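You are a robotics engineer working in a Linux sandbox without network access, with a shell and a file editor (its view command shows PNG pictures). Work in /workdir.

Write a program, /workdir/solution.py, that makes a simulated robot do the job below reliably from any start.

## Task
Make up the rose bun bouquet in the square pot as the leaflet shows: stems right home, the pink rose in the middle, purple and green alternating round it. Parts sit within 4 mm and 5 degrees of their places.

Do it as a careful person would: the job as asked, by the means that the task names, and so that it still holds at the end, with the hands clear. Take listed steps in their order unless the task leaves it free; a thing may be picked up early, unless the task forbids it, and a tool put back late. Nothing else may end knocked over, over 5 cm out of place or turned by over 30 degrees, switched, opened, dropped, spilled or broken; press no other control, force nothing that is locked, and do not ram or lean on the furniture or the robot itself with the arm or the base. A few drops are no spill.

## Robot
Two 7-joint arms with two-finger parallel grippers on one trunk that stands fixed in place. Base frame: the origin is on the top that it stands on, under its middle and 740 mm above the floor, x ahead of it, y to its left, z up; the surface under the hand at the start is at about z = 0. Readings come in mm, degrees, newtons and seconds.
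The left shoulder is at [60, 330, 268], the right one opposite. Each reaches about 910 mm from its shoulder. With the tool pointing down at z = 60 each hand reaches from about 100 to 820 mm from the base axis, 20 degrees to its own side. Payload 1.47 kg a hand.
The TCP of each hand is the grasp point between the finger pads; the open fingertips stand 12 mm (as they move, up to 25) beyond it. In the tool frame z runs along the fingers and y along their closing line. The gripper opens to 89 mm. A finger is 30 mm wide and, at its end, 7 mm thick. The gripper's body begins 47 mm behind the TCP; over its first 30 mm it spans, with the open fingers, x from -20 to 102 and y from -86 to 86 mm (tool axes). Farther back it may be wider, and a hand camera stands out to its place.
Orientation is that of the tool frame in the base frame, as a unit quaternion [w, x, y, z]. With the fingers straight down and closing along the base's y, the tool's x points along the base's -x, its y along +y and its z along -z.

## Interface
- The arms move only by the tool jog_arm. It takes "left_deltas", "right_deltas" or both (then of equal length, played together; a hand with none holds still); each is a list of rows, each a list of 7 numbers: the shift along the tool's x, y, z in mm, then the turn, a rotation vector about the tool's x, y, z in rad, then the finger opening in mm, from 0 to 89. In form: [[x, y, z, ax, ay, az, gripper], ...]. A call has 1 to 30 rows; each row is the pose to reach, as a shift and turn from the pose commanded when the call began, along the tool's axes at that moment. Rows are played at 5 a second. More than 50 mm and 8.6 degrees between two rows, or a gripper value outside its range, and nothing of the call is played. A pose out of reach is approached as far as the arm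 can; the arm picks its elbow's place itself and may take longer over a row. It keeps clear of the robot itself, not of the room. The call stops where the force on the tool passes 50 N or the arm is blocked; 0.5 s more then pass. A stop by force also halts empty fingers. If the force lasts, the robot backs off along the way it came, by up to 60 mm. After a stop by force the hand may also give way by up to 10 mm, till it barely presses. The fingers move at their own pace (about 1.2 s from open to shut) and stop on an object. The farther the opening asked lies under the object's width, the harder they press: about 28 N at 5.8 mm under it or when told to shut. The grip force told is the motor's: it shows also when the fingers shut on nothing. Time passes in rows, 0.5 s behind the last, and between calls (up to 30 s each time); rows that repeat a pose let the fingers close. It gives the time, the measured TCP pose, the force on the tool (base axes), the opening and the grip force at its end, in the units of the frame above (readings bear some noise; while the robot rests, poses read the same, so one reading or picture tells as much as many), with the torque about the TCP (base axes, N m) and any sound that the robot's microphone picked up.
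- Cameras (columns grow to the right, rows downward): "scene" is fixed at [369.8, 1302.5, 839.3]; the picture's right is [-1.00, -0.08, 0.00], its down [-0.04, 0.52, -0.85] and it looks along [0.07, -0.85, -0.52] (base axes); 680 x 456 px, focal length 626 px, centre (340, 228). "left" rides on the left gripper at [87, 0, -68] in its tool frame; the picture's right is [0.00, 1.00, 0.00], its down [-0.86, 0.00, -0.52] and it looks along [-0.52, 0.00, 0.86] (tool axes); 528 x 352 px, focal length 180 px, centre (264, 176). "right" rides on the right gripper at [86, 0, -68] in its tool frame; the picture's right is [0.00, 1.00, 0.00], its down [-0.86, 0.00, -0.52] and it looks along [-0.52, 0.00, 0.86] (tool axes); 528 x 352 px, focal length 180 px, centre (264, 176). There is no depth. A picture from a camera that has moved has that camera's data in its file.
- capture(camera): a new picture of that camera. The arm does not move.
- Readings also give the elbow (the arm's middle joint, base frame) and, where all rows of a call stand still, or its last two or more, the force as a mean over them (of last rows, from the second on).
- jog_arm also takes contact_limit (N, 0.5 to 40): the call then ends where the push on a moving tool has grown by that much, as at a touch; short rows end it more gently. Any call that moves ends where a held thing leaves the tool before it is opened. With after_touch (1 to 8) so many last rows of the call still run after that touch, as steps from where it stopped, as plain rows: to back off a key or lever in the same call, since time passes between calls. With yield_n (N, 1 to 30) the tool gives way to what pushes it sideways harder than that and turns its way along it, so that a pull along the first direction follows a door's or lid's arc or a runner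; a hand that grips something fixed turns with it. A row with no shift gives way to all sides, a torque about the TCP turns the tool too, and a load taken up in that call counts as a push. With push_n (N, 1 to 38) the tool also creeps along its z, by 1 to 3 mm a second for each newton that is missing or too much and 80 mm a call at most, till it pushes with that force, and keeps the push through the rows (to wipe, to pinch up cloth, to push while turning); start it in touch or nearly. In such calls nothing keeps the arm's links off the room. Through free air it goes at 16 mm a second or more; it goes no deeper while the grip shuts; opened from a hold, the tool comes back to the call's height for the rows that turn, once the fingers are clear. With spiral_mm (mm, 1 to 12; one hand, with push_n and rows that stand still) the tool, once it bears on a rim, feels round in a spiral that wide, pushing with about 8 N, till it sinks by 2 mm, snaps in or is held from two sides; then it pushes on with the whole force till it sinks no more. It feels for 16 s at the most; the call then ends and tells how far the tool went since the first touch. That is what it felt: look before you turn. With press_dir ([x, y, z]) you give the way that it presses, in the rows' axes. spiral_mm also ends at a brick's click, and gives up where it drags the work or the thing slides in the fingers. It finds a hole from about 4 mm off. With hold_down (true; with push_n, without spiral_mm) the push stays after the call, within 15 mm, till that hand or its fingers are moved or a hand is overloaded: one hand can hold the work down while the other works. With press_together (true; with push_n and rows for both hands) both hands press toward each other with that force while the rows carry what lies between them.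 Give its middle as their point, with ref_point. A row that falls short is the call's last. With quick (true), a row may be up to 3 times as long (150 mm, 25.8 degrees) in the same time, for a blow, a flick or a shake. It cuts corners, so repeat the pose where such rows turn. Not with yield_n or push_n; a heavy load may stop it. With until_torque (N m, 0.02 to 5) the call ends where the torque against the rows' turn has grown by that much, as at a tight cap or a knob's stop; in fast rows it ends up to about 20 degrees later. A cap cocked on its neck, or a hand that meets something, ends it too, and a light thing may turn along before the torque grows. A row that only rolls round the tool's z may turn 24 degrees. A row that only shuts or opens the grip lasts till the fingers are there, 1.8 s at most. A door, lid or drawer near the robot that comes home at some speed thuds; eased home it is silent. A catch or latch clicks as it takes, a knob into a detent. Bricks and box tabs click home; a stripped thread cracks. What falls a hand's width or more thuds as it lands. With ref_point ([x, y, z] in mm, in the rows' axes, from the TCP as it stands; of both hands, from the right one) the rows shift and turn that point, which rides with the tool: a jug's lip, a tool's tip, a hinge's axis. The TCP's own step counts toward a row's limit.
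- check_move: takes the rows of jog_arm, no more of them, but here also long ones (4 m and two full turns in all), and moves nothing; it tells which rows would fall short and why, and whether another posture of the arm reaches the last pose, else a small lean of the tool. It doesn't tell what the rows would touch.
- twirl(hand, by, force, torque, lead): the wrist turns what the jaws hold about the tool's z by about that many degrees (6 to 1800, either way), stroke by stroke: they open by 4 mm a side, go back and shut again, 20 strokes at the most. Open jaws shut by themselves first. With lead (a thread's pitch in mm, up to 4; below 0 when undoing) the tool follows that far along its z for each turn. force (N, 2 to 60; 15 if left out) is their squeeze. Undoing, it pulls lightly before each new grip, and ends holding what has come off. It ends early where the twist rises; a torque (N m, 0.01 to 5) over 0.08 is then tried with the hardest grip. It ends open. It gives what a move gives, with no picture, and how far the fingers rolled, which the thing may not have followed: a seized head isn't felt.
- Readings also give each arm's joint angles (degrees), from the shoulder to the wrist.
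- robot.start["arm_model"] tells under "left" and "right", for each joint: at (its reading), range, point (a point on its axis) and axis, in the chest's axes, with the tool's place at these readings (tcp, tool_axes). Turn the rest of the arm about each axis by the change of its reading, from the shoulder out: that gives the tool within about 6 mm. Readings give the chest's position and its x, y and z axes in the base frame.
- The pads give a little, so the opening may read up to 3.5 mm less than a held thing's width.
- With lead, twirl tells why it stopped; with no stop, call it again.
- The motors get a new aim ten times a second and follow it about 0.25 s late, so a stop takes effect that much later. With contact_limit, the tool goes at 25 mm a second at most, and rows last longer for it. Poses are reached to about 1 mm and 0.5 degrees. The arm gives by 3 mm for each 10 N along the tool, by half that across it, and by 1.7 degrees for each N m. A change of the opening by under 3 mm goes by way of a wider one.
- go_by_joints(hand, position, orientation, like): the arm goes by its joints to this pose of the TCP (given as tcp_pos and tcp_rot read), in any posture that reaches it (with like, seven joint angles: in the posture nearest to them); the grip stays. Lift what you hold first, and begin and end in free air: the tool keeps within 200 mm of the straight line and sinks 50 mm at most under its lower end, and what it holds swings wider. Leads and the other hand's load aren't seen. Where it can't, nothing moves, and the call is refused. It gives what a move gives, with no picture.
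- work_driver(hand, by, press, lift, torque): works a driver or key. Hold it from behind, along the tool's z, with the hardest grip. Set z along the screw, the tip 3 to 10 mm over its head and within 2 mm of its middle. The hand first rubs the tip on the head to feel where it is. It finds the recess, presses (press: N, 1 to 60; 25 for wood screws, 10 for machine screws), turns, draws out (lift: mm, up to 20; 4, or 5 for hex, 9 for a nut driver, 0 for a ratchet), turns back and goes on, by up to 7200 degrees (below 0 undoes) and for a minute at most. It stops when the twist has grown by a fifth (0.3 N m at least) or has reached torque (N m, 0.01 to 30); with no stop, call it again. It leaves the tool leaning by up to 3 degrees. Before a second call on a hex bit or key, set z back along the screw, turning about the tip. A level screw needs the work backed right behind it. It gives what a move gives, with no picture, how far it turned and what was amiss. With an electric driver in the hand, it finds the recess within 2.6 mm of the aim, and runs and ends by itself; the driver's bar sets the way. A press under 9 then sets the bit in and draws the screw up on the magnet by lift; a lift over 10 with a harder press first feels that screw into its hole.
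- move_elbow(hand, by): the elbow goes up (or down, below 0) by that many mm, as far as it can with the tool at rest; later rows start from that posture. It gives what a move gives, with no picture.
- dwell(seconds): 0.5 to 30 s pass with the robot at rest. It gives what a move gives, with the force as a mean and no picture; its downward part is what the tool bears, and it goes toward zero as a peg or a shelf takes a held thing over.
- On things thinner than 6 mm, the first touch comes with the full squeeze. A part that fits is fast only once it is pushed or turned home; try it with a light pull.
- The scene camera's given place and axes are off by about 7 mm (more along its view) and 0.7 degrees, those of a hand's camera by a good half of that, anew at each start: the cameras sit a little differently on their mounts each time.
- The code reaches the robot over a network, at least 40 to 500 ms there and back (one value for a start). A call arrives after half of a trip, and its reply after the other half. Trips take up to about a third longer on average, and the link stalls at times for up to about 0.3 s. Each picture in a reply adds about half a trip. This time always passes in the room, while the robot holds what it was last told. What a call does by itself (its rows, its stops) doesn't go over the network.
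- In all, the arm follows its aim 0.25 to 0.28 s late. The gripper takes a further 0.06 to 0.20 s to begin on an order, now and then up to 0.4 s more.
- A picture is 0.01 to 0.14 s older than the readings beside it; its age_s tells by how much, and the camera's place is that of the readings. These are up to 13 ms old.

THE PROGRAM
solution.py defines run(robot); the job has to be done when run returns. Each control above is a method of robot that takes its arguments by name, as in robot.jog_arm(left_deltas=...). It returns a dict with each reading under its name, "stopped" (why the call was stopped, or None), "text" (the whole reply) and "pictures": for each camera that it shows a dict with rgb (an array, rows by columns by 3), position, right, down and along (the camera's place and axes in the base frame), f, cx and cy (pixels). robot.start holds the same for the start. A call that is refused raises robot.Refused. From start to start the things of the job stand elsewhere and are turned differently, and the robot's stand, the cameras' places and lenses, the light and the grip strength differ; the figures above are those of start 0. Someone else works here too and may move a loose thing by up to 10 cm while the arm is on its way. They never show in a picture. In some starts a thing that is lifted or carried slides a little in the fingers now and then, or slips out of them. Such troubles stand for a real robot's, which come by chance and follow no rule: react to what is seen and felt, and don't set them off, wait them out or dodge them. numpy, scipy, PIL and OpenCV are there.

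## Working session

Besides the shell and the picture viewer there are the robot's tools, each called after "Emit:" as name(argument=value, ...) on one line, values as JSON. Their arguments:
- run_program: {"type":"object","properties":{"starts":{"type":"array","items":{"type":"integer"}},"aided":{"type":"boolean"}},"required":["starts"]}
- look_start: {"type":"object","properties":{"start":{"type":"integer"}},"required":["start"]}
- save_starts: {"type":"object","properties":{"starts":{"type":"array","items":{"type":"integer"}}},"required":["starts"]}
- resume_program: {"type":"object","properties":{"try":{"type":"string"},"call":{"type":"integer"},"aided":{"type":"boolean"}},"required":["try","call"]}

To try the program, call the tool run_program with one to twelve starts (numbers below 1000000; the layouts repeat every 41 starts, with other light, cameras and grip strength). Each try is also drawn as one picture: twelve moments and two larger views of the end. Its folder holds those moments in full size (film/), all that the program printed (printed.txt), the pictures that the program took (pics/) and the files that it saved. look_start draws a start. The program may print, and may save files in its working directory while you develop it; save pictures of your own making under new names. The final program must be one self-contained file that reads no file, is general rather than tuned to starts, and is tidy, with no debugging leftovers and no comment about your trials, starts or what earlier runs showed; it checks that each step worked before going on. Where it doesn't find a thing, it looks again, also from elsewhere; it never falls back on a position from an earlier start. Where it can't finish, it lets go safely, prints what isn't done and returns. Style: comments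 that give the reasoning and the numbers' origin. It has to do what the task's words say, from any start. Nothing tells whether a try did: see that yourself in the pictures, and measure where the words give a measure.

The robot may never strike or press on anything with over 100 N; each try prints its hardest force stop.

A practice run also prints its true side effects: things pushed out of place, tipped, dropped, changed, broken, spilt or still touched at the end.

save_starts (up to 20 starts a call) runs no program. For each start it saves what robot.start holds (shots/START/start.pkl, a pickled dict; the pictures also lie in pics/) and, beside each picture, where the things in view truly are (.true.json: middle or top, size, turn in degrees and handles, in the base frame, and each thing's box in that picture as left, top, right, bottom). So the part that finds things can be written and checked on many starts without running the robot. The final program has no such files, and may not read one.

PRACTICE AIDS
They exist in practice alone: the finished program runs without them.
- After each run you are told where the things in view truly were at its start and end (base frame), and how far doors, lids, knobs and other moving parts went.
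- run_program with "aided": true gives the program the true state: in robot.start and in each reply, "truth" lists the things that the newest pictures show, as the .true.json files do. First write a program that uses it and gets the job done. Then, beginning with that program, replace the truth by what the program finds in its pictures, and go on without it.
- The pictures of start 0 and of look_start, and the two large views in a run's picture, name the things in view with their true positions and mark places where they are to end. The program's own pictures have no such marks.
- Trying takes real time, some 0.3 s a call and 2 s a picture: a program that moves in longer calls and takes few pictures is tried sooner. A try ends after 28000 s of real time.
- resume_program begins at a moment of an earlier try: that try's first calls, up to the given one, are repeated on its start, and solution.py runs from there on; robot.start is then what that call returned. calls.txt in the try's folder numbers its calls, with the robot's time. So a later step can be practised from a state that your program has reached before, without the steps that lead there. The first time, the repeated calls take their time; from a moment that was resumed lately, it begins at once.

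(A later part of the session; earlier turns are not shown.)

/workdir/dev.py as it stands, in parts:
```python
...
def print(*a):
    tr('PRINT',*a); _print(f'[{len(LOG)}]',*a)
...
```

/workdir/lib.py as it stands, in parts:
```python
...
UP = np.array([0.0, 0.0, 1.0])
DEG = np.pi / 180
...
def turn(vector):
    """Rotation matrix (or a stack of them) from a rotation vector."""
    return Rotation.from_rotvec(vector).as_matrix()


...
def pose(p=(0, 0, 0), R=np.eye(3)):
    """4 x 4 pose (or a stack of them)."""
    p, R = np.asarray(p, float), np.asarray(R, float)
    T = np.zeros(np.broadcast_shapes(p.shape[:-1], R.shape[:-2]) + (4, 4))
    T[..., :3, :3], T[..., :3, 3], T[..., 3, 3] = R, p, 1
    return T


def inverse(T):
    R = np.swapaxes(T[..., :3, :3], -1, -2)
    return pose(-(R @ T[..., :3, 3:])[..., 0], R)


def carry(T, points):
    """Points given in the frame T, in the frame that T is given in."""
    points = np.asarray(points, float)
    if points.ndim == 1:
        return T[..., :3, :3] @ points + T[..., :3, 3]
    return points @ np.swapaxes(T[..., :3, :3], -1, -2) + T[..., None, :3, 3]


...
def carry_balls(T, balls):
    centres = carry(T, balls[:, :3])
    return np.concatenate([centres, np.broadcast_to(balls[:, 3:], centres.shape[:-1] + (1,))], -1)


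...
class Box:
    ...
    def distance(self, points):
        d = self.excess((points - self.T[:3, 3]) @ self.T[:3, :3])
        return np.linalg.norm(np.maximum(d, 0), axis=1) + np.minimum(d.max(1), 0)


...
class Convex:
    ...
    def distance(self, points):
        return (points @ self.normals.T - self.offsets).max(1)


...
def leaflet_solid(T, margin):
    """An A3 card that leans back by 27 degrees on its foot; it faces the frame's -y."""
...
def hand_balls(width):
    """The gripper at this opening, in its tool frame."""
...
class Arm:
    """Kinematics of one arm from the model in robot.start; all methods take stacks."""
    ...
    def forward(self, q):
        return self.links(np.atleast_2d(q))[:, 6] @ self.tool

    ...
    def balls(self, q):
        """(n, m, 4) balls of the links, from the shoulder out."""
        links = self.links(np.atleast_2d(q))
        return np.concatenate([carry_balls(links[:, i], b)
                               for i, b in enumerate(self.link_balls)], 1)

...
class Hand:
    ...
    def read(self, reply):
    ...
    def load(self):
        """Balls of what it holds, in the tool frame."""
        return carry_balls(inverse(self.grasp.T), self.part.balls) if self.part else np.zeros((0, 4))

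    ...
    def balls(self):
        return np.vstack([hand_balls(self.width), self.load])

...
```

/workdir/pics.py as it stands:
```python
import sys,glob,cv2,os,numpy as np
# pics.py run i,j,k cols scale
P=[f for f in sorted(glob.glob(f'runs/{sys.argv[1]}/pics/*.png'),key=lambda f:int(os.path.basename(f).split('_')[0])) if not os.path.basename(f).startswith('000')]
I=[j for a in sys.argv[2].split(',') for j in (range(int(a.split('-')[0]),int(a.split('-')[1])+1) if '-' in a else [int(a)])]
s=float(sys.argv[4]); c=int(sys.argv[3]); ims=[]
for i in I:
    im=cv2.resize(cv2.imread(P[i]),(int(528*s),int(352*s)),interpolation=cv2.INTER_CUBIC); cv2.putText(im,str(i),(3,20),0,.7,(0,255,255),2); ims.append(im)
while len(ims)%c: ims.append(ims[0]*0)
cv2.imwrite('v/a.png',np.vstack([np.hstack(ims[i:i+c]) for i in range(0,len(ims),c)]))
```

View /workdir/runs/015_start0/film.png

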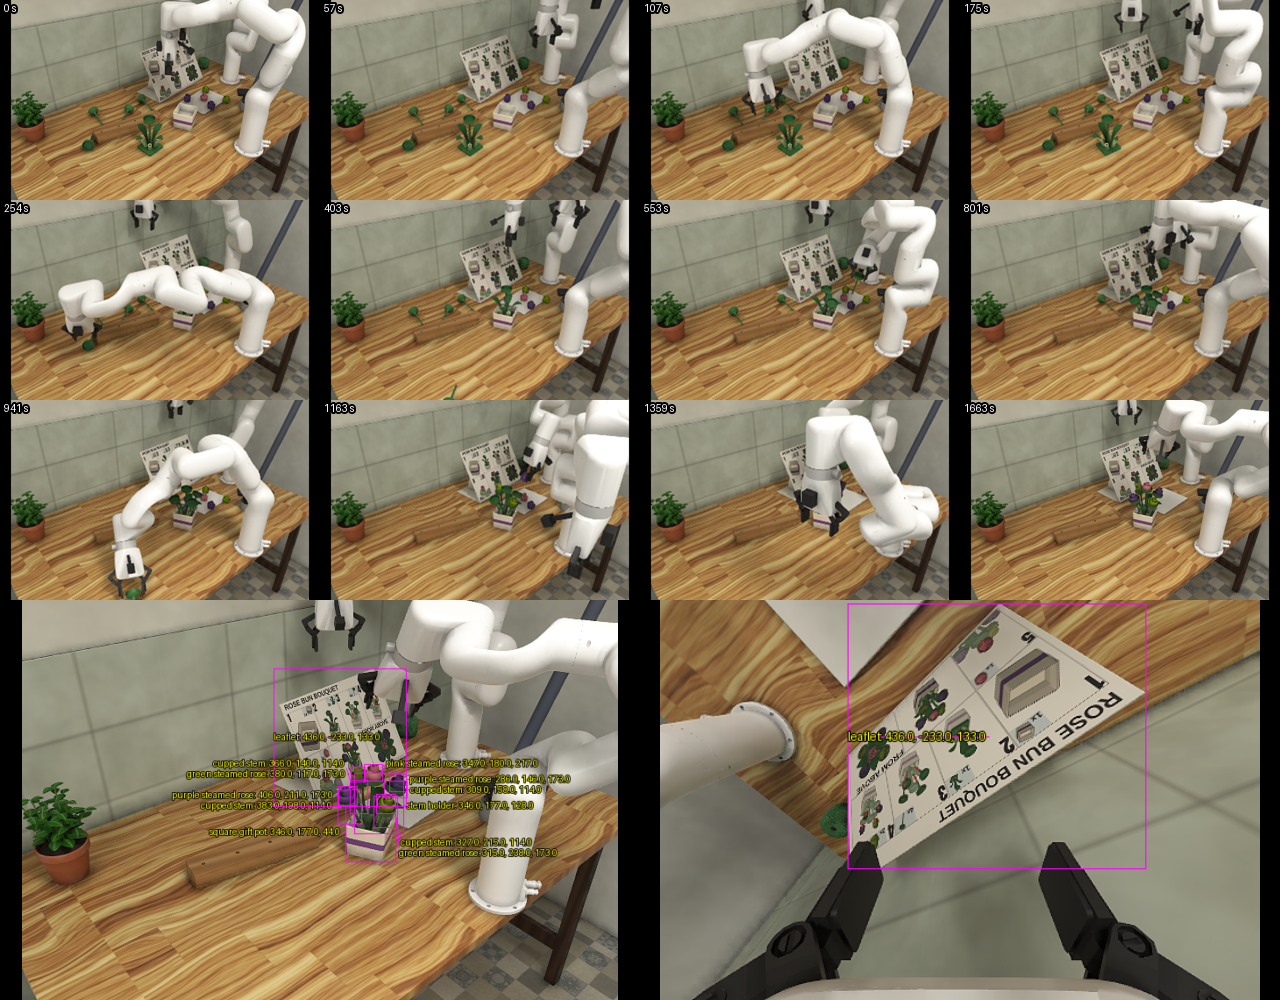

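```bash
cd /workdir; grep -v '  pic' runs/015_start0/trace.txt | cut -c1-200 | sed -n '171,$p' | grep -v 'fit holder 2 [AS] 0.[89]' | awk '!(/fit .* rose 4/ && c++>5)' | sed -n 1,260p
```

```text
[430]     fit stem 1 S 0.99/142 moved [ 0.2 -0.1 -0. ] 0.1 err [ 0.3  0.1 -0.3] tilt 77.5/78
[431]    jog_arm left [403.7, 423.8, 33.2] F [0.0, 0.3, 0.5] w 71.0 0.0 
[432]     fit stem 1 S 0.88/215 moved [ 0.4  0.2 -0.1] 0.2 err [ 0.5  0.4 -0.3] tilt 77.6/78
[435]     fit stem 1 H 0.93/213 moved [ 0.  -0.5 -0.1] 0.2 err [ 0.1 -0.  -1.2] tilt 77.4/77
[435] fit 
[437]     fit stem 1 H 0.92/214 moved [ 0.2  0.3 -0.1] 0.1 err [ 0.5 -0.4 -1.1] tilt 22.6/22
[437]     fit holder 1 S 0.99/121 moved [-0.2  1.1 -0. ] 0.1 err [ 0.5  1.1 -0.3] tilt 0.0/0
[437] insert 
[439]    jog_arm left [419.9, 220.3, 209.8] F [-0.4, 1.2, -1.4] w 54.6 27.9 
[440]     fit stem 1 H 0.89/163 moved [-0.6 -1.5  0.2] 0.5 err [-0.4 -2.4 -0.2] tilt 22.7/22
[440]     fit holder 1 S 0.73/230 moved [0.2 0.4 0. ] 0.2 err [ 0.8  0.4 -0.3] tilt 0.1/0
[442]    jog_arm left [405.5, 212.1, 169.5] F [0.7, 0.2, 0.3] w 54.6 28.0 ['stopped in row 15 (left hand): touch']
[443]    jog_arm left [406.7, 212.1, 168.3] F [1.1, 1.3, 10.3] w 54.6 27.9 
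[445] inspect 
[450]     fit stem 2 A 0.84/129 moved [-0.1  0.5  0.1] 1.7 err [ 1.2 -0.7  0.3] tilt 22.0/22
[450]     fit stem 2 A 0.97/114 moved [-0.2  0.6 -1.2] 1.2 err [ 1.  -0.  -0.9] tilt 22.6/22
[450]     fit stem 2 A 0.99/115 moved [-0.  -0.5 -0.9] 1.6 err [ 0.3 -0.2 -0.8] tilt 21.7/22
[450] plan_transfer -> NONE 1.1s
[450] PRINT Setback: there is no way to get a stem into its place.
[487]     fit holder 4 S 0.07/303 moved [ 0.7 -2.7  0. ] 2.0 err [580.8 242.4  -0.3] tilt 0.0/0
[487]     fit holder 4 S 0.03/264 moved [ 1.8 -3.5  0. ] 2.7 err [581.9 241.6  -0.3] tilt 0.0/0
[487]     fit stem 4 A 0.12/122 moved [ 0.3  7.3 -4.8] 6.8 err [487.9 325.5  42. ] tilt 6.8/78
[487]     fit stem 4 A 0.20/89 moved [ 1.6  6.5 -1.8] 8.0 err [522.6 311.1  45. ] tilt 26.9/78
[487]     fit stem 4 A 0.37/75 moved [ 1.8  7.9 -2.5] 5.1 err [506.6 298.4  65.5] tilt 56.4/78
[487]     fit stem 4 A 0.18/121 moved [-0.9 10.2 -7.9] 8.9 err [453.7 342.7  64.1] tilt 8.9/78
[487]     fit stem 4 A 0.19/117 moved [ 0.6  6.1 -2.3] 6.1 err [479.5 336.   50. ] tilt 10.6/78
[487]     fit stem 4 A 0.25/65 moved [-0.5  1.3 -0.6] 3.3 err [498.7 324.9  75.3] tilt 45.4/78
[487]     fit stem 2 A 0.23/30 moved [ 0.1  0.4 -0.1] 3.7 err [589.  302.   24.6] tilt 51.2/78
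[487]     fit stem 2 A 0.19/32 moved [ 0.   1.8 -1.1] 1.7 err [582.1 302.   31.6] tilt 48.0/78
[487]     fit stem 0 A 0.00/0 moved [0. 0. 0.] 0.0 err [606.  278.   53.5] tilt 180.0/78
[487]     fit stem 0 A 0.00/0 moved [0. 0. 0.] 0.0 err [662.8 265.6  -0.3] tilt 77.7/78
[487]     fit stem 0 A 0.00/0 moved [0. 0. 0.] 0.0 err [665.7 272.9  11.1] tilt 67.1/78
[487]     fit stem 0 A 0.00/0 moved [0. 0. 0.] 0.0 err [612.6 235.1  37.3] tilt 80.9/78
[487] survey -> 14 views, walls 2, missing [] hol*[347. 178. 141.] pot*[347. 178.  50.] ste*[320. 228. 154.] ste*[296. 151. 154.] ste*[397. 204. 154.] ste[586.  -1.  24.] gre[117. -48.  20.] gre[ 228.
[487] inspect 
[492]     fit stem 2 A 0.97/144 moved [ 0.4  0.3 -0.5] 1.2 err [ 1.7 -0.  -0.2] tilt 22.6/22
[492]     fit stem 2 A 0.98/121 moved [ 0.6 -0.4 -0.1] 1.4 err [2.1 0.6 0.4] tilt 23.5/22
[492]     fit stem 2 A 0.92/130 moved [ 0.7  0.5 -1.7] 2.9 err [ 2.9  0.3 -1.9] tilt 20.4/22
[496]     fit stem 2 A 0.95/150 moved [ 0.1  0.3 -1.6] 2.4 err [-0.6 -0.8 -1.5] tilt 21.9/22
[496]     fit stem 2 A 0.85/208 moved [ 0.  -0.4 -1.1] 4.1 err [ 0.3  0.  -0.9] tilt 22.2/22
[496]     fit stem 2 A 0.95/79 moved [ 1.4  0.5 -1.4] 1.1 err [ 1.5 -0.1 -1. ] tilt 22.8/22
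[500]     fit stem 2 A 0.99/149 moved [ 0.  -0.7 -1.4] 2.2 err [-0.1 -0.1 -1.3] tilt 21.7/22
[500]     fit stem 2 A 0.96/130 moved [-0.2  0.5 -0.7] 1.6 err [ 0.7 -1.3  0. ] tilt 24.0/22
[500]     fit stem 2 A 0.95/84 moved [-0.2  0.3 -0.4] 0.6 err [ 0.1 -0.9 -0. ] tilt 22.9/22
[504]     fit stem 2 A 0.98/169 moved [ 0.5  0.5 -1.1] 1.6 err [ 1.5  0.5 -1.2] tilt 21.0/22
[504]     fit stem 2 A 1.00/122 moved [ 0.   0.3 -1.3] 0.8 err [ 0.7  0.2 -1.1] tilt 22.2/22
[504]     fit stem 2 A 0.97/132 moved [ 0.2 -0.6 -0.9] 1.2 err [ 0.2  0.7 -0.6] tilt 22.6/22
[504] plan_transfer -> stem [586.2  -0.8  24. ] cost 10.2 left -78/53 open 71 relay [399.2 412.1   2.8] 3.5s
[512]     fit stem 2 A 0.96/369 moved [ 1.  -0.6 -0. ] 0.5 err [ 0.8 -0.5 -0.9] tilt 76.5/78
[512] plan_transfer -> stem [587.2  -1.5  24. ] cost 10.1 left -78/53 open 71 relay [491.4 746.2   2.8] 2.6s
[512] pick 
[515]     fit stem 1 S 0.97/115 moved [-0.5  0.2 -0. ] 0.2 err [ 0.3 -0.1 -0.9] tilt 76.6/78
[516]    jog_arm left [594.9, -4.9, 35.6] F [0.2, 0.4, -0.6] w 70.5 0.0 
[517]     fit stem 1 S 0.86/146 moved [-0.5 -0.1  0.2] 0.1 err [ 0.4 -0.5 -0.7] tilt 76.5/78
[520]     fit stem 1 H 0.88/149 moved [-0.7  0.8  1.4] 1.4 err [ 0.8 -0.   0.5] tilt 77.7/78
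[520] lay_down 
[522]     fit stem 1 H 0.99/148 moved [-0.2  0.5 -0.2] 0.5 err [0.7 0.2 0.6] tilt 77.4/78
[523]    jog_arm left [524.0, 644.7, 36.2] F [0.4, 0.0, 0.0] w 53.5 28.1 ['stopped in row 25 (left hand): touch']
[525] inspect 
[525] plan_transfer -> stem [521.5 653.3  24.1] cost 5.0 left 35/53 open 71 direct 0.8s
[530]     fit stem 2 A 0.93/377 moved [1.9 1.  0.3] 2.5 err [ 0.1 -0.3  0.6] tilt 78.1/78
[530] plan_transfer -> stem [523.5 654.3  24.4] cost 4.9 left 35/53 open 71 direct 0.8s
[530] pick 
[534]     fit stem 1 S 0.96/139 moved [ 0.1  0.2 -0. ] 0.1 err [ 0.1 -0.2  0.6] tilt 78.1/78
[535]    jog_arm left [528.5, 639.4, 34.2] F [0.5, 0.4, 0.6] w 70.9 0.0 
[536]     fit stem 1 S 0.91/214 moved [ 0.2 -0.   0. ] 0.2 err [ 0.2 -0.4  0.6] tilt 78.0/78
[539]     fit stem 1 H 0.93/214 moved [-0.3  1.   0.6] 0.7 err [ 0.8 -0.3 -0.2] tilt 77.5/77
[539] fit 
[542]     fit stem 1 H 0.90/210 moved [0.2 0.7 0.1] 0.2 err [-0.1  0.2 -0.3] tilt 22.4/22
[542]     fit holder 1 S 0.94/109 moved [-0.3 -0.3 -0. ] 0.2 err [ 0.4 -0.3 -0.3] tilt 0.1/0
[542] insert 
[544]    jog_arm left [382.6, 100.1, 208.4] F [0.2, 0.4, 0.5] w 54.0 27.6 
[545]     fit stem 1 H 0.89/128 moved [-0.  -0.2  0.1] 0.4 err [-0.  -0.6 -0.1] tilt 22.3/22
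[545]     fit holder 1 S 0.73/210 moved [-0.3 -1.5  0. ] 0.9 err [ 0.5 -1.4 -0.3] tilt 0.1/0
[547]    jog_arm left [375.8, 114.9, 168.4] F [-0.7, -1.1, 0.5] w 54.0 28.3 ['stopped in row 15 (left hand): touch']
[548]    jog_arm left [376.1, 114.4, 167.6] F [0.5, -2.0, 12.2] w 54.0 27.8 
[550] inspect 
[554]     fit stem 2 A 0.94/114 moved [ 0.5 -0.4 -1.1] 1.1 err [ 0.4 -0.8 -0.8] tilt 22.3/22
[554]     fit stem 2 A 0.88/72 moved [-0.2  0.3 -0.6] 1.2 err [ 0.5 -1.6 -0. ] tilt 23.4/22
[554]     fit stem 2 A 0.98/103 moved [-0.2 -0.4 -1.3] 0.8 err [ 0.2 -0.8 -1.2] tilt 21.8/22
[554]     fit stem 2 A 0.83/169 moved [ 0.1  1.2 -1.4] 1.4 err [ 1.1 -0.8 -1.1] tilt 22.5/22
[554] plan_transfer -> green rose [ 227.8 -141.4   26.3] cost 5.2 left -0/47 open 64.8 direct 2.8s
[561]     fit green rose 2 A 0.97/167 moved [ 0.6 -0.5 -0.1] 0.9 err [-0.6  0.2 -1. ] tilt 1.8/0
[561]     fit green rose 2 A 0.97/167 moved [ 0.6 -0.5 -0.1] 0.9 err [-0.6  0.2 -1. ] tilt 1.8/0
[561]     fit pink rose 2 S 1.00/153 moved [-0.2 -0.4  0. ] 0.1 err [ 0.7 -1.2 -0.7] tilt 0.5/0
[561] plan_transfer -> green rose [ 228.4 -141.9   27. ] cost 5.2 left -0/47 open 64.8 direct 0.9s
[561] pick 
[564]     fit green rose 1 S 1.00/68 moved [-0.6 -0.1 -0. ] 0.0 err [-1.2  0.1 -0.2] tilt 0.0/0
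[565]    jog_arm left [228.5, -140.4, 45.6] F [0.0, -0.3, -0.3] w 64.6 0.1 
[566]     fit green rose 1 S 0.91/108 moved [-0.4  0.2  0. ] 0.0 err [-1.   0.4 -0.2] tilt 0.0/0
[568]     fit green rose 1 H 0.93/108 moved [-0.7  0.3  0.3] 0.5 err [-0.3  0.5  1. ] tilt 0.4/0
[570]     fit green rose 1 H 0.91/94 moved [ 0.2 -0.7  1.2] 0.3 err [ 0.  -0.3  1.5] tilt 0.7/0
[570] fit 
[573]     fit green rose 1 H 0.92/108 moved [ 0.  -0.3 -0.1] 0.4 err [ 0.2 -1.5  0.1] tilt 23.2/23
[573]     fit holder 1 S 0.97/76 moved [-0.1  0.5 -0. ] 0.3 err [ 1.   1.  -0.3] tilt 0.0/0
[573] insert 
[575]    jog_arm left [307.4, 248.6, 213.6] F [-0.6, 0.3, -0.8] w 47.9 16.9 
[576]     fit green rose 1 H 0.83/108 moved [-0.2 -0.1 -0.3] 1.0 err [ 0.8 -1.5  0.4] tilt 22.9/23
[576]     fit holder 1 S 0.86/81 moved [-0.   0.1  0. ] 0.2 err [ 1.1  0.6 -0.3] tilt 0.0/0
[578]    jog_arm left [312.8, 241.1, 190.3] F [-0.9, 0.2, 0.0] w 47.9 17.1 ['stopped in row 10 (left hand): touch']
[580] inspect 
[584]     fit green rose 2 A 0.79/96 moved [ 0.5  2.6 -0.6] 0.4 err [1.4 0.5 1.1] tilt 22.5/22
[589]     fit holder 4 S 0.83/829 moved [ 0.3 -0.2 -0.2] 0.1 err [ 1.5  0.3 -0.5] tilt 0.1/0
[589]     fit green rose 4 A 0.78/188 moved [ 0.6  2.3 -1.5] 0.6 err [1.8 0.  0.1] tilt 22.8/22
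[589]     fit green rose 4 A 0.75/188 moved [-0.2  0.1 -0.4] 1.1 err [ 1.9 -0.5 -0.1] tilt 1.1/22
[589]     fit green rose 4 A 0.59/228 moved [-0.2  0.1 -0.2] 1.3 err [ 3.7 -0.5 -1.3] tilt 74.5/22
[589]     fit green rose 4 A 0.63/223 moved [ 0.5 -0.3  0.2] 0.7 err [ 4.3 -0.5 -0.9] tilt 75.3/22
[589]     fit green rose 4 A 0.63/216 moved [0.6 0.1 0.3] 0.3 err [ 4.3  0.4 -0.8] tilt 75.2/22
[589]     fit green rose 4 A 0.65/217 moved [1.  0.6 0.1] 1.0 err [ 4.3  1.3 -1. ] tilt 74.4/22
[589]     fit holder 4 A 0.83/832 moved [ 0.  -0.  -0.2] 0.3 err [ 1.5  0.3 -0.5] tilt 0.3/0
[589]     fit stem 4 A 0.88/240 moved [-0.3 -0.5 -1.4] 0.6 err [ 0.5 -0.3 -1.1] tilt 22.4/22
[589]     fit stem 4 A 0.92/343 moved [-0.   0.7 -1.2] 3.4 err [ 1.2 -0.7 -1. ] tilt 22.0/22
[589]     fit stem 4 A 0.94/122 moved [ 0.4 -0.4 -1.3] 0.8 err [ 1.1  0.3 -1.1] tilt 22.3/22
[589] plan_transfer -> green rose [116.6 -47.6  20.3] cost 9.5 left -0/47 open 64.8 relay [ 209. -133.    8.] 2.4s
[596]     fit green rose 2 A 0.96/155 moved [-0.   0.1  2.6] 1.4 err [-0.4  0.6 -0.3] tilt 3.1/17
[596]     fit green rose 2 A 0.96/155 moved [-0.   0.1  2.6] 1.4 err [-0.4  0.6 -0.3] tilt 3.1/17
[596]     fit purple rose 2 S 0.97/151 moved [ 0.3 -0.6  0. ] 0.1 err [-1.2  0.2 -0.4] tilt 0.4/0
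[596]     fit pink rose 2 S 0.98/64 moved [-0.2 -0.3 -0.1] 0.0 err [ 0.5 -1.5 -0.3] tilt 0.0/0
[596] plan_transfer -> green rose [116.6 -47.5  22.9] cost 9.5 left -0/47 open 64.8 relay [ 184. -108.    8.] 2.1s
[596] pick 
[599]     fit green rose 1 S 1.00/62 moved [ 0.4  0.2 -0. ] 0.0 err [-0.1  0.8 -0.3] tilt 3.1/17
[600]    jog_arm left [117.0, -46.8, 41.2] F [0.4, 0.3, 0.1] w 64.7 0.0 
[601]     fit green rose 1 S 0.94/96 moved [ 0.5  0.1 -0.1] 0.0 err [ 0.   0.8 -0.4] tilt 3.2/17
[603]     fit green rose 1 H 0.96/93 moved [-2.  -0.6 -1.7] 1.1 err [-2.1  0.  -2.4] tilt 4.1/17
[605]     fit green rose 1 H 0.95/107 moved [ 0.7 -0.   0.4] 1.5 err [-1.2 -0.4 -1.8] tilt 5.5/17
[605] lay_down 
[607]     fit green rose 1 H 0.96/107 moved [0.6 0.1 0.3] 1.4 err [-0.9 -0.3 -2.1] tilt 2.2/15
[608]    jog_arm left [184.6, -106.5, 48.2] F [0.0, 0.5, -0.2] w 47.6 16.2 ['stopped in row 23 (left hand): touch']
[610] inspect 
[610] plan_transfer -> green rose [ 184. -108.   27.] cost 4.6 left -0/47 open 64.8 direct 1.2s
[616]     fit green rose 2 A 0.99/159 moved [ 0.7  0.7 -0.6] 0.3 err [-0.3  0.7 -0.8] tilt 0.3/0
[616]     fit green rose 2 A 0.99/159 moved [ 0.7  0.7 -0.6] 0.3 err [-0.3  0.7 -0.8] tilt 0.3/0
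[616]     fit pink rose 2 S 0.96/174 moved [ 0.8 -0.1  0.1] 0.1 err [ 1.5 -1.3 -0.1] tilt 0.0/0
[616] plan_transfer -> green rose [ 184.7 -107.3   27. ] cost 4.7 left -0/47 open 64.8 direct 1.0s
[616] pick 
[619]     fit green rose 1 S 0.96/69 moved [-0.4  0.4 -0.1] 0.0 err [-0.7  1.  -0.3] tilt 0.0/0
[620]    jog_arm left [185.7, -107.4, 46.1] F [0.3, -0.1, 0.3] w 64.8 0.0 
[621]     fit green rose 1 S 0.93/107 moved [-0.1  0.4 -0.1] 0.1 err [-0.4  1.  -0.3] tilt 0.0/0
[623]     fit green rose 1 H 0.95/78 moved [-3.2  2.  -3. ] 0.2 err [-3.7  1.8 -3.2] tilt 0.2/0
[625]     fit green rose 1 H 0.96/104 moved [ 0.4 -0.1  0.1] 0.2 err [-2.5  2.  -2.5] tilt 0.2/0
[625] fit 
[627]     fit green rose 1 H 0.83/103 moved [ 0.1  0.5 -0.3] 0.2 err [-4.2  1.7 -1.5] tilt 22.1/22
[627]     fit holder 1 S 0.91/75 moved [-0.3  0.2 -0. ] 0.1 err [ 1.1  0.5 -0.3] tilt 0.0/0
[627] insert 
[629]    jog_arm left [387.1, 105.6, 214.1] F [0.2, 0.5, -0.4] w 48.0 21.6 
[630]     fit green rose 1 H 0.88/104 moved [ 1.5 -0.3  0.3] 0.2 err [-2.9  1.8 -1.6] tilt 22.2/22
[630]     fit holder 1 S 0.86/92 moved [ 0.6 -0.9 -0. ] 0.3 err [ 2.  -0.6 -0.3] tilt 0.1/0
[632]    jog_arm left [381.7, 112.7, 190.1] F [0.1, 0.5, 0.7] w 48.0 21.6 ['stopped in row 10 (left hand): touch']
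[634] inspect 
[639]     fit green rose 2 A 0.69/118 moved [ 1.5 -1.2  0. ] 0.6 err [0.2 0.7 1.6] tilt 21.9/22
[644]     fit holder 4 S 0.88/686 moved [-0.8  0.4 -0.2] 0.1 err [ 0.6  0.6 -0.5] tilt 0.1/0
[644]     fit holder 4 A 0.88/674 moved [ 0.   0.  -0.4] 0.1 err [ 0.6  0.7 -0.7] tilt 0.1/0
[644]     fit stem 4 A 0.81/252 moved [-0.  -0.7 -1.7] 1.1 err [ 0.2 -0.2 -1.4] tilt 22.7/22
[644]     fit stem 4 A 0.79/246 moved [ 0.4  0.7 -1.2] 1.8 err [-0.4 -0.9 -0.5] tilt 23.9/22
[644] plan_transfer -> purple rose [336.3 -35.2  27. ] cost 4.7 right -0/47 open 64.8 direct 2.6s
[653]     fit purple rose 2 A 0.98/164 moved [ 0.5 -0.1  0.1] 1.0 err [ 1.8  1.6 -0.1] tilt 1.3/0
[653]     fit purple rose 2 A 0.98/164 moved [ 0.5 -0.1  0.1] 1.0 err [ 1.8  1.6 -0.1] tilt 1.3/0
[653]     fit pink rose 2 S 1.00/117 moved [-1.5 -0.  -0.2] 0.0 err [-0.1 -1.3 -0.4] tilt 0.0/0
[653] plan_transfer -> purple rose [336.8 -35.3  27. ] cost 4.6 right -0/47 open 64.8 direct 1.0s
[653] pick 
[656]     fit purple rose 1 S 0.99/69 moved [0.4 0.  0. ] 0.0 err [ 2.2  1.7 -0.2] tilt 0.0/0
[657]    jog_arm right [336.4, -35.3, 44.3] F [-1.0, -0.2, 0.0] w 64.9 0.1 
[658]     fit purple rose 1 S 0.96/112 moved [ 0.6 -0.6  0.1] 0.1 err [ 2.4  1.1 -0.1] tilt 0.0/0
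[660]     fit purple rose 1 H 0.94/114 moved [0.  1.  1.4] 1.4 err [0.4 0.1 1.3] tilt 1.4/0
[662]     fit purple rose 1 H 0.97/114 moved [-0.1  0.3  0. ] 0.7 err [1.  1.3 1.6] tilt 2.1/0
[662] fit 
[664]     fit purple rose 1 H 0.93/113 moved [ 0.8  0.4 -0.1] 0.3 err [0.5 1.1 1.9] tilt 22.6/22
[664]     fit holder 1 S 0.99/98 moved [ 0.   0.4 -0. ] 0.0 err [ 0.6  1.1 -0.3] tilt 0.0/0
[664] insert 
[666]    jog_arm right [274.1, 138.8, 211.7] F [0.6, -0.1, -0.2] w 47.4 16.5 
[667]     fit purple rose 1 H 0.85/113 moved [ 0.7  0.5 -0.1] 0.4 err [-0.1  1.7  1.1] tilt 22.6/22
[667]     fit holder 1 S 0.90/102 moved [0.  0.3 0.1] 0.2 err [ 0.7  1.  -0.2] tilt 0.0/0
[669]    jog_arm right [283.2, 144.9, 189.3] F [-0.7, 0.3, 0.3] w 47.4 15.8 ['stopped in row 10 (right hand): touch']
[671] inspect 
[675]     fit purple rose 2 A 0.92/111 moved [-1.9  0.9 -0.3] 0.5 err [0.3 1.3 1.3] tilt 22.1/22
[675]     fit purple rose 2 A 0.92/111 moved [-2.   0.8 -0.3] 0.5 err [0.3 1.3 1.3] tilt 22.1/22
[675]     fit stem 2 A 1.00/128 moved [-0.2  0.7 -0.4] 1.4 err [ 0.1 -0.4 -0.1] tilt 22.4/22
[675]     fit green rose 2 A 0.80/69 moved [ 2.2 -0.8 -1.2] 0.3 err [0.1 1.5 0.4] tilt 22.8/22
[675]     fit green rose 2 A 0.70/91 moved [-0.2  2.2 -1.5] 0.4 err [0.3 0.4 0.1] tilt 22.7/22
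[675] plan_transfer -> purple rose [206.8  25.2  27. ] cost 4.7 left -0/47 open 64.8 direct 1.0s
[683]     fit purple rose 2 A 0.94/146 moved [-0.1  0.5  0.5] 0.8 err [-1.2  0.7  0.3] tilt 0.8/0
[683]     fit purple rose 2 A 0.94/146 moved [-0.1  0.5  0.5] 0.8 err [-1.2  0.7  0.3] tilt 0.8/0
[683]     fit pink rose 2 S 0.99/180 moved [-0.3 -0.1 -0. ] 0.1 err [ 1.1 -1.4 -0.2] tilt 0.0/0
[683] plan_transfer -> purple rose [206.7  25.7  27. ] cost 4.6 left -0/47 open 64.8 direct 1.0s
[683] pick 
[686]     fit purple rose 1 S 0.93/68 moved [-0.8  0.3 -0.1] 0.0 err [-2.   1.  -0.3] tilt 0.0/0
[687]    jog_arm left [207.1, 25.4, 44.2] F [-0.3, -0.2, 1.3] w 64.9 0.0 
[688]     fit purple rose 1 S 0.84/109 moved [-0.6  0.5 -0.1] 0.0 err [-1.9  1.2 -0.3] tilt 0.0/0
[690]     fit purple rose 1 H 0.90/77 moved [-5.7  2.5 -4.7] 0.2 err [-6.5  2.8 -4.7] tilt 0.4/0
[692]     fit purple rose 1 H 0.86/105 moved [ 2.5 -0.7  1.5] 0.4 err [-3.1  1.8 -2.7] tilt 0.1/0
[692] fit 
[695]     fit purple rose 1 H 0.84/106 moved [0.6 0.5 0.2] 0.4 err [-3.6 -1.9 -0.6] tilt 22.4/23
[695]     fit holder 1 S 0.98/94 moved [ 0.1 -0.2 -0. ] 0.0 err [ 0.8  0.6 -0.3] tilt 0.0/0
[695] insert 
[697]    jog_arm left [417.5, 213.8, 210.9] F [0.7, 0.3, -0.5] w 46.8 18.3 
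[698]     fit purple rose 1 H 0.93/90 moved [1.8 1.5 0.8] 0.1 err [-1.6 -1.7 -0.5] tilt 22.6/23
[698]     fit holder 1 S 0.90/91 moved [ 0.2 -0.1 -0. ] 0.1 err [ 0.9  0.6 -0.3] tilt 0.0/0
[700]    jog_arm left [408.7, 209.9, 189.8] F [0.7, 0.8, 0.0] w 46.8 17.9 ['stopped in row 9 (left hand): touch']
[702] inspect 
[706]     fit purple rose 2 A 0.96/95 moved [ 1.6 -0.5 -0.7] 0.4 err [-0.4 -0.5  0.9] tilt 22.2/22
[706]     fit purple rose 2 A 0.95/94 moved [ 1.2 -0.1 -0.6] 0.3 err [-0.4 -0.4  1. ] tilt 22.2/22
[706]     fit green rose 2 A 0.94/49 moved [ 3.   0.1 -2. ] 0.1 err [ 1.5  2.1 -0.4] tilt 22.4/22
[706]     fit green rose 2 A 0.81/90 moved [-1.2  1.6 -1.8] 0.2 err [-0.4 -0.7 -0.2] tilt 22.4/22
[706]     fit purple rose 2 A 0.81/37 moved [-1.3 -0.2 -2.4] 0.0 err [ 1.5 -0.3 -0.8] tilt 22.5/22
[706] plan_transfer -> pink rose [241.1 -55.4  27. ] cost 4.6 left -0/47 open 64.8 direct 1.2s
[713]     fit pink rose 2 A 0.99/141 moved [-0.2  0.4  0.2] 0.7 err [ 0.9 -1.1  0. ] tilt 0.7/0
[713]     fit pink rose 2 A 0.99/141 moved [-0.2  0.4  0.2] 0.7 err [ 0.9 -1.1  0. ] tilt 0.7/0
[713] plan_transfer -> pink rose [240.9 -55.1  27. ] cost 4.6 left -0/47 open 64.8 direct 0.9s
[713] pick 
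[716]     fit pink rose 1 S 0.97/68 moved [-0.5  0.5 -0. ] 0.0 err [ 0.4 -0.6 -0.2] tilt 0.0/0
[717]    jog_arm left [240.9, -54.5, 45.1] F [-0.1, 0.2, -0.1] w 64.8 0.0 
[718]     fit pink rose 1 S 0.89/109 moved [-0.2  0.4  0. ] 0.1 err [ 0.8 -0.7 -0.2] tilt 0.0/0
[720]     fit pink rose 1 H 0.87/109 moved [0.  0.2 0.3] 1.0 err [ 0.9 -0.8  0. ] tilt 0.9/0
[721]    jog_arm left [241.4, -55.3, 135.3] F [-0.3, 0.4, -0.4] w 42.2 0.1 ['stopped in row 8 (left hand): the held thing left the tool; the commanded pose is now the measured one']
[721] PRINT Setback: the left hand fell short (stopped in row 8 (left hand): the held thing left the tool; the commanded pose is now the measured one).
[722] PRINT Setback: the left hand has lost its load.
[764] survey -> 14 views, walls 2, missing [] hol*[346. 178. 141.] pot*[346. 178.  50.] ste*[319. 229. 154.] ste*[296. 151. 154.] ste*[374. 127. 154.] ste*[397. 205. 154.] gre*[315. 236. 173.] pur*[28
[764] inspect 
[771]     fit green rose 2 A 0.74/95 moved [-0.8  1.7 -1.2] 0.6 err [-0.5 -0.7  0.4] tilt 22.5/22
[771]     fit purple rose 2 A 0.79/73 moved [-2.  -0.6 -2.5] 0.2 err [ 0.2 -0.7 -0.9] tilt 22.3/22
[771]     fit green rose 2 A 0.85/85 moved [ 2.  -0.4 -0.5] 0.2 err [-0.2  1.4  1.1] tilt 22.5/22
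[771]     fit purple rose 2 A 0.88/116 moved [ 1.2 -0.1  0.1] 0.4 err [-0.8 -0.6  1.7] tilt 22.6/22
[777]     fit green rose 2 A 0.95/103 moved [-0.1  2.4  0. ] 0.4 err [ 0.2 -0.   1.6] tilt 22.6/22
[777]     fit green rose 2 A 0.93/103 moved [0.  2.  0.1] 0.4 err [ 0.1 -0.1  1.7] tilt 22.6/22
[777]     fit purple rose 2 A 0.92/85 moved [-1.2  0.  -1.5] 0.2 err [0.9 0.2 0.1] tilt 22.7/22
[777]     fit green rose 2 A 0.89/64 moved [ 2.  -0.9 -2.2] 0.2 err [-0.2  1.3 -0.6] tilt 22.6/22
[777]     fit purple rose 2 A 0.87/76 moved [ 1.7 -0.  -1.8] 0.2 err [-0.5 -0.1 -0.1] tilt 22.4/22
[781]     fit purple rose 2 A 0.98/97 moved [-1.   0.3 -0.5] 0.1 err [1.1 0.5 1.1] tilt 22.5/22
[781]     fit purple rose 2 A 0.98/97 moved [-0.8  0.3 -0.5] 0.1 err [1.1 0.5 1.1] tilt 22.5/22
[781]     fit green rose 2 A 0.75/104 moved [-0.8  1.8 -1.7] 0.2 err [-1.1 -0.2 -0.1] tilt 22.5/22
[781]     fit green rose 2 A 0.85/59 moved [-1.3 -1.3 -2.2] 0.2 err [-3.8  1.2 -0.6] tilt 22.3/22
[781]     fit purple rose 2 A 0.91/23 moved [ 0.2 -0.3 -0.8] 0.1 err [-2.4 -0.1  0.8] tilt 22.5/22
[786]     fit green rose 2 A 0.67/118 moved [ 0.4 -2.1 -0.2] 0.3 err [-2.   0.4  1.4] tilt 22.2/22
[791]     fit holder 4 S 0.86/655 moved [ 0.  -0.5  0.4] 0.1 err [0.1 0.3 0.1] tilt 0.1/0
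[791] PRINT Setback: the green rose does not sit right.
[791] inspect 
[795]     fit stem 2 A 0.99/117 moved [ 0.5 -0.7 -1. ] 1.6 err [ 0.4  0.2 -0.7] tilt 22.4/22
[795]     fit green rose 2 A 0.00/0 moved [0. 0. 0.] 0.0 err [ 0.3 -2.2  1.6] tilt 22.5/22
[795]     fit purple rose 2 A 0.76/181 moved [-1.3 -0.  -1.1] 1.0 err [0.8 0.2 0.5] tilt 21.7/22
[795]     fit purple rose 2 A 0.89/140 moved [1.5 0.1 0.9] 0.7 err [-0.6 -0.4  2.6] tilt 22.8/22
[800]     fit purple rose 2 A 0.90/117 moved [ 0.3  0.1 -0.1] 0.2 err [-1.8 -0.4  1.6] tilt 22.3/22
[800]     fit purple rose 2 A 0.89/117 moved [ 0.7 -0.3 -0.1] 0.2 err [-1.8 -0.4  1.6] tilt 22.3/22
[800]     fit stem 2 A 1.00/77 moved [ 0.3 -0.5 -0.5] 0.7 err [ 0.1  0.7 -0.3] tilt 22.2/22
[800]     fit green rose 2 A 0.81/72 moved [0.  1.9 1.1] 0.3 err [-0.2 -0.1  2.7] tilt 22.4/22
[800]     fit purple rose 2 A 0.67/48 moved [0.9 2.5 1.3] 0.3 err [2.6 2.9 2.9] tilt 22.4/22
[800] plan_transfer -> NONE 1.0s
[800] PRINT Setback: there is no way to get a green rose into its place.
[862] survey -> 22 views, walls 2, missing [] hol*[347. 178. 141.] pot*[347. 178.  50.] ste*[320. 229. 154.] ste*[296. 151. 154.] ste*[374. 127. 154.] ste*[397. 205. 154.] gre*[316. 236. 173.] pur*[28
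[862] inspect 
[867]     fit green rose 2 A 0.72/94 moved [-0.5  2.  -1.8] 0.2 err [-0.8 -0.1 -0.2] tilt 22.5/22
[867]     fit purple rose 2 A 0.95/76 moved [-0.7  0.2 -1. ] 0.1 err [0.8 0.4 0.6] tilt 22.5/22
[867]     fit green rose 2 A 0.57/149 moved [ 1.8 -0.5  1.4] 1.7 err [-0.9  1.5  3. ] tilt 23.5/22
[867]     fit purple rose 2 A 0.76/154 moved [0.6 0.3 0.7] 0.6 err [-2.  -0.1  2.3] tilt 23.1/22
[873]     fit green rose 2 A 0.82/104 moved [-0.1  1.5 -0.6] 0.6 err [-0.3 -0.7  1. ] tilt 22.1/22
[877]     fit holder 4 S 0.92/578 moved [ 0.1 -0.1  0.5] 0.1 err [0.  0.4 0.2] tilt 0.1/0
[877]     fit holder 4 A 0.93/578 moved [-0.1  0.   0.8] 0.1 err [-0.   0.4  0.5] tilt 0.1/0
[881]     fit purple rose 2 A 0.98/123 moved [-1.7  1.4 -1.7] 0.6 err [-0.1  1.6 -0.1] tilt 22.7/22
[881]     fit purple rose 2 A 1.00/123 moved [-1.6  1.3 -1.7] 0.6 err [-0.1  1.5 -0.1] tilt 22.7/22
[881]     fit green rose 2 A 0.82/80 moved [-0.3  2.1 -1.6] 0.2 err [-0.4 -0.   0.1] tilt 22.3/22
[881]     fit green rose 2 A 0.97/30 moved [ 1.3 -1.  -1.2] 0.1 err [-1.6  0.9  0.5] tilt 22.6/22
```

```bash
cd /workdir; grep -v '  pic' runs/015_start26/trace.txt | cut -c1-200 | grep -v 'fit holder 2 [AS] 0.[89]' | awk -F'[][]' '$2>215 && $2<259'; python3 - <<'E'
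import pickle,numpy as np
s,L=pickle.load(open('runs/015_start0/log.pkl','rb'))
L=[(k,r) for k,r in L if not isinstance(r,str)]
last=None
for i,(k,r) in enumerate(L):
    for t in r.get('truth') or []:
        if t['name']=='leaflet':
            if (t['centre'],t['yaw'])!=last: print(i+1,k,t['centre'],t['yaw'],t['tilt'],'prev seen',pi if last else '')
            last=(t['centre'],t['yaw']); pi=i+1
E
grep -n 'pic' runs/015_start0/trace.txt | awk -F'[][]' '$2==160||$2==263||$2==299||$2==253'
```

```text
[220]     fit stem 2 A 0.91/185 moved [-0.1 -0.2 -1.2] 0.6 err [-0.3 -1.3 -1. ] tilt 22.1/22
[220]     fit stem 2 A 0.97/90 moved [ 0.2 -0.7 -1.1] 0.9 err [ 0.2 -0.2 -0.7] tilt 23.1/22
[220]     fit stem 2 A 0.95/55 moved [0.2 0.3 0.5] 1.2 err [-1.  -0.8  0.9] tilt 23.2/22
[220]     fit stem 2 A 0.93/85 moved [-0.2 -0.2  0.3] 1.1 err [-0.3  0.1  0.3] tilt 21.5/22
[220] plan_transfer -> green rose [ 347.  -292.4   27.1] cost 4.7 left -0/47 open 64.8 direct 3.8s
[229]     fit green rose 2 A 0.97/157 moved [ 0.5 -0.3  0.4] 1.0 err [0.5 1.2 0.3] tilt 1.0/0
[229]     fit green rose 2 A 0.97/157 moved [ 0.5 -0.3  0.4] 1.0 err [0.5 1.2 0.3] tilt 1.0/0
[229]     fit green rose 2 S 0.89/147 moved [ 1.1  0.  -0.1] 0.1 err [-0.6 -0.6 -0.5] tilt 1.4/0
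[229]     fit pink rose 2 S 0.94/160 moved [ 0.9 -0.2 -0.1] 0.0 err [ 1.1 -0.2 -1.2] tilt 1.1/0
[229] plan_transfer -> green rose [ 347.5 -292.7   27. ] cost 4.7 left -0/47 open 64.8 direct 0.9s
[229] pick 
[232]     fit green rose 1 S 1.00/69 moved [ 0.4  0.6 -0. ] 0.0 err [ 0.8  1.8 -0.2] tilt 0.0/0
[233]    jog_arm left [347.7, -292.6, 46.1] F [0.4, 0.0, 0.2] w 64.3 0.0 
[234]     fit green rose 1 S 0.91/108 moved [ 0.1  0.2 -0. ] 0.0 err [ 0.6  1.5 -0.2] tilt 0.0/0
[236]     fit green rose 1 H 0.86/107 moved [ 1.7  0.8 -1. ] 1.2 err [ 1.7  1.3 -1.3] tilt 1.2/0
[238]     fit green rose 1 H 0.89/90 moved [-0.4 -0.4  0.5] 0.8 err [1.8 0.5 0. ] tilt 2.0/0
[238] fit 
[241]     fit green rose 1 H 0.89/107 moved [ 0.1 -0.2  0.4] 0.8 err [-0.2  2.4 -1.8] tilt 23.5/23
[241]     fit holder 1 S 0.98/65 moved [-0.7  0.5 -0. ] 0.1 err [-0.5  0.7 -0.3] tilt 0.0/0
[241] insert 
[243]    jog_arm left [271.5, 168.1, 213.2] F [0.9, 0.2, 0.1] w 47.3 9.9 
[244]     fit green rose 1 H 0.93/108 moved [ 0.1 -0.5  0.9] 0.8 err [-0.7  1.3 -1.2] tilt 23.5/23
[244]     fit holder 1 S 0.94/158 moved [-0.4  0.2  0. ] 0.1 err [-0.3  0.4 -0.3] tilt 0.0/0
[246]    jog_arm left [271.7, 158.9, 190.0] F [0.3, -0.6, 1.6] w 46.7 9.2 ['stopped in row 10 (left hand): touch']
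[248] inspect 
[252]     fit green rose 2 A 0.91/103 moved [-0.4  3.6 -1.8] 0.5 err [-0.8  0.7 -0.2] tilt 22.8/22
[252]     fit green rose 2 A 0.91/103 moved [-0.2  3.4 -1.7] 0.5 err [-0.8  0.7 -0.1] tilt 22.8/22
[252]     fit stem 2 A 0.00/0 moved [0. 0. 0.] 0.0 err [-0.1  1.3  0.3] tilt 22.5/22
[252]     fit stem 2 A 1.00/55 moved [-0.1  0.  -0.4] 0.2 err [-0.2 -0.6 -0.1] tilt 22.6/22
[252]     fit stem 2 A 0.98/115 moved [ 0.3 -1.1 -1.2] 1.6 err [-0.6 -0.3 -0.9] tilt 22.5/22
[252] plan_transfer -> green rose [ 440.4 -299.6   27. ] cost 4.8 right -0/47 open 64.8 direct 1.1s
[254] PRINT Setback: the right hand cannot get a look at the green rose.
[254] inspect 
[254] plan_transfer -> green rose [ 440.4 -299.6   27. ] cost 4.8 right -0/47 open 64.8 direct 1.2s
[255] PRINT Setback: the right hand cannot get a look at the green rose.
[255] inspect 
[255] plan_transfer -> green rose [ 440.4 -299.6   27. ] cost 4.9 right -0/47 open 64.8 direct 1.1s
[256] PRINT Setback: the right hand cannot get a look at the green rose.
[256] inspect 
[256] plan_transfer -> green rose [ 440.4 -299.6   27. ] cost 4.9 right -0/47 open 64.8 direct 1.3s
[257] PRINT Setback: the right hand cannot get a look at the green rose.
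[257] inspect 
[257] plan_transfer -> green rose [ 440.4 -299.6   27. ] cost 4.9 right -0/47 open 64.8 direct 1.2s
[258] PRINT Setback: the right hand cannot get a look at the green rose.
[258] inspect 
[258] plan_transfer -> green rose [ 440.4 -299.6   27. ] cost 4.9 right -0/47 open 64.8 direct 1.2s
1 jog_arm [437.0, -232.0, 133.0] -127.0 0 prev seen 
516 jog_arm [436.0, -233.0, 133.0] -127.0 0 prev seen 515
104:[160]   pic 55 left
165:[253]   pic 84 left
173:[263]   pic 87 left
207:[299]   pic 98 left
```

```bash
cd /workdir; cat > /tmp/j.py <<'E'
import pickle,os; os.chdir('/workdir'); exec(open('lib.py').read()); np.set_printoptions(suppress=True,precision=1,linewidth=200)
s,L=pickle.load(open('runs/015_start0/log.pkl','rb'))
L=[(k,r) for k,r in L if not isinstance(r,str)]
A=Arm(s,'left'); T=pose([437,-232,0],turn(-127*DEG*UP)); lf=leaflet_solid(T,0)
for i in range(512,521):
    k,r=L[i]
    if k=='capture': continue
    q=np.radians(r['left_joint angles']); H=A.forward(q)[0]; hb=hand_balls(r['left_width']); b=carry_balls(H,hb); d=lf.distance(b[:,:3])-b[:,3]; j=d.argmin()
    lb=A.balls(q)[0]; dl=lf.distance(lb[:,:3])-lb[:,3]
    print(i+1,k,r['left_tcp_pos'],r['left_ft_force'],'hand',d[j].round(1),hb[j],carry(inverse(T),b[j,:3]),'link',dl.min().round(1),dl.argmin(),carry(inverse(T),lb[dl.argmin(),:3]),lb[dl.argmin(),3],[t['centre'] for t in r.get('truth') or [] if t['name']=='leaflet'], H[:3,2])
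E
python3 /tmp/j.py; grep -n 'pic' runs/015_start0/trace.txt | awk -F'[][]' '$2==515||$2==517||$2==512'; python3 pics.py 015_start0 55,87,98,84 2 1.7
```

```text
513 jog_arm [575.4, 46.4, 154.0] [1.1, -0.2, -0.1] hand -12.4 [ 94.   0. -82.  22.] [-231.6   26.5  208.7] link 44.3 19 [-270.5  -17.1  352.5] 45.0 [[437.0, -232.0, 133.0]] [-0.1  0.3 -1. ]
514 go_by_joints [600.7, 2.9, 106.1] [0.2, 0.1, -0.2] hand 2.8 [  0.   59.5 -43.8  11. ] [-235.8  -22.8  158.8] link 53.3 19 [-320.3   -9.1  308.3] 45.0 [[437.0, -232.0, 133.0]] [-0.1 -0.1 -1. ]
516 jog_arm [594.9, -4.9, 35.6] [0.2, 0.4, -0.6] hand -16.7 [  0.   73.8 -59.9  11. ] [-216.3  -25.5  106.8] link 44.5 17 [-316.5  -45.7  289.7] 50.0 [[436.0, -233.0, 133.0]] [-0.1 -0.1 -1. ]
518 jog_arm [594.8, -4.9, 35.8] [0.7, -0.3, 0.5] hand -13.4 [  0.   68.2 -53.3  11. ] [-219.6  -24.3   99.6] link 43.8 17 [-315.8  -45.6  289.8] 50.0 [[436.0, -233.0, 133.0]] [-0.1 -0.1 -1. ]
519 jog_arm [593.4, -5.9, 126.7] [0.0, 0.6, -1.1] hand 0.9 [  0.   52.5 -38.6  11. ] [-231.6  -21.3  173.7] link 44.2 19 [-311.2  -10.8  329. ] 45.0 [[436.0, -233.0, 133.0]] [-0.1 -0.1 -1. ]
521 go_by_joints [524.9, 644.4, 125.0] [-0.5, 0.9, -0.2] hand 455.3 [ 94.   0. -82.  22.] [-699.3 -382.   210.2] link 457.0 17 [-721.8 -470.1  383.4] 50.0 [[436.0, -233.0, 133.0]] [ 0. -0. -1.]
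400:[512]   pic 171 left
403:[512] pick 
404:[515]   pic 172 left
407:[517]   pic 173 left
```

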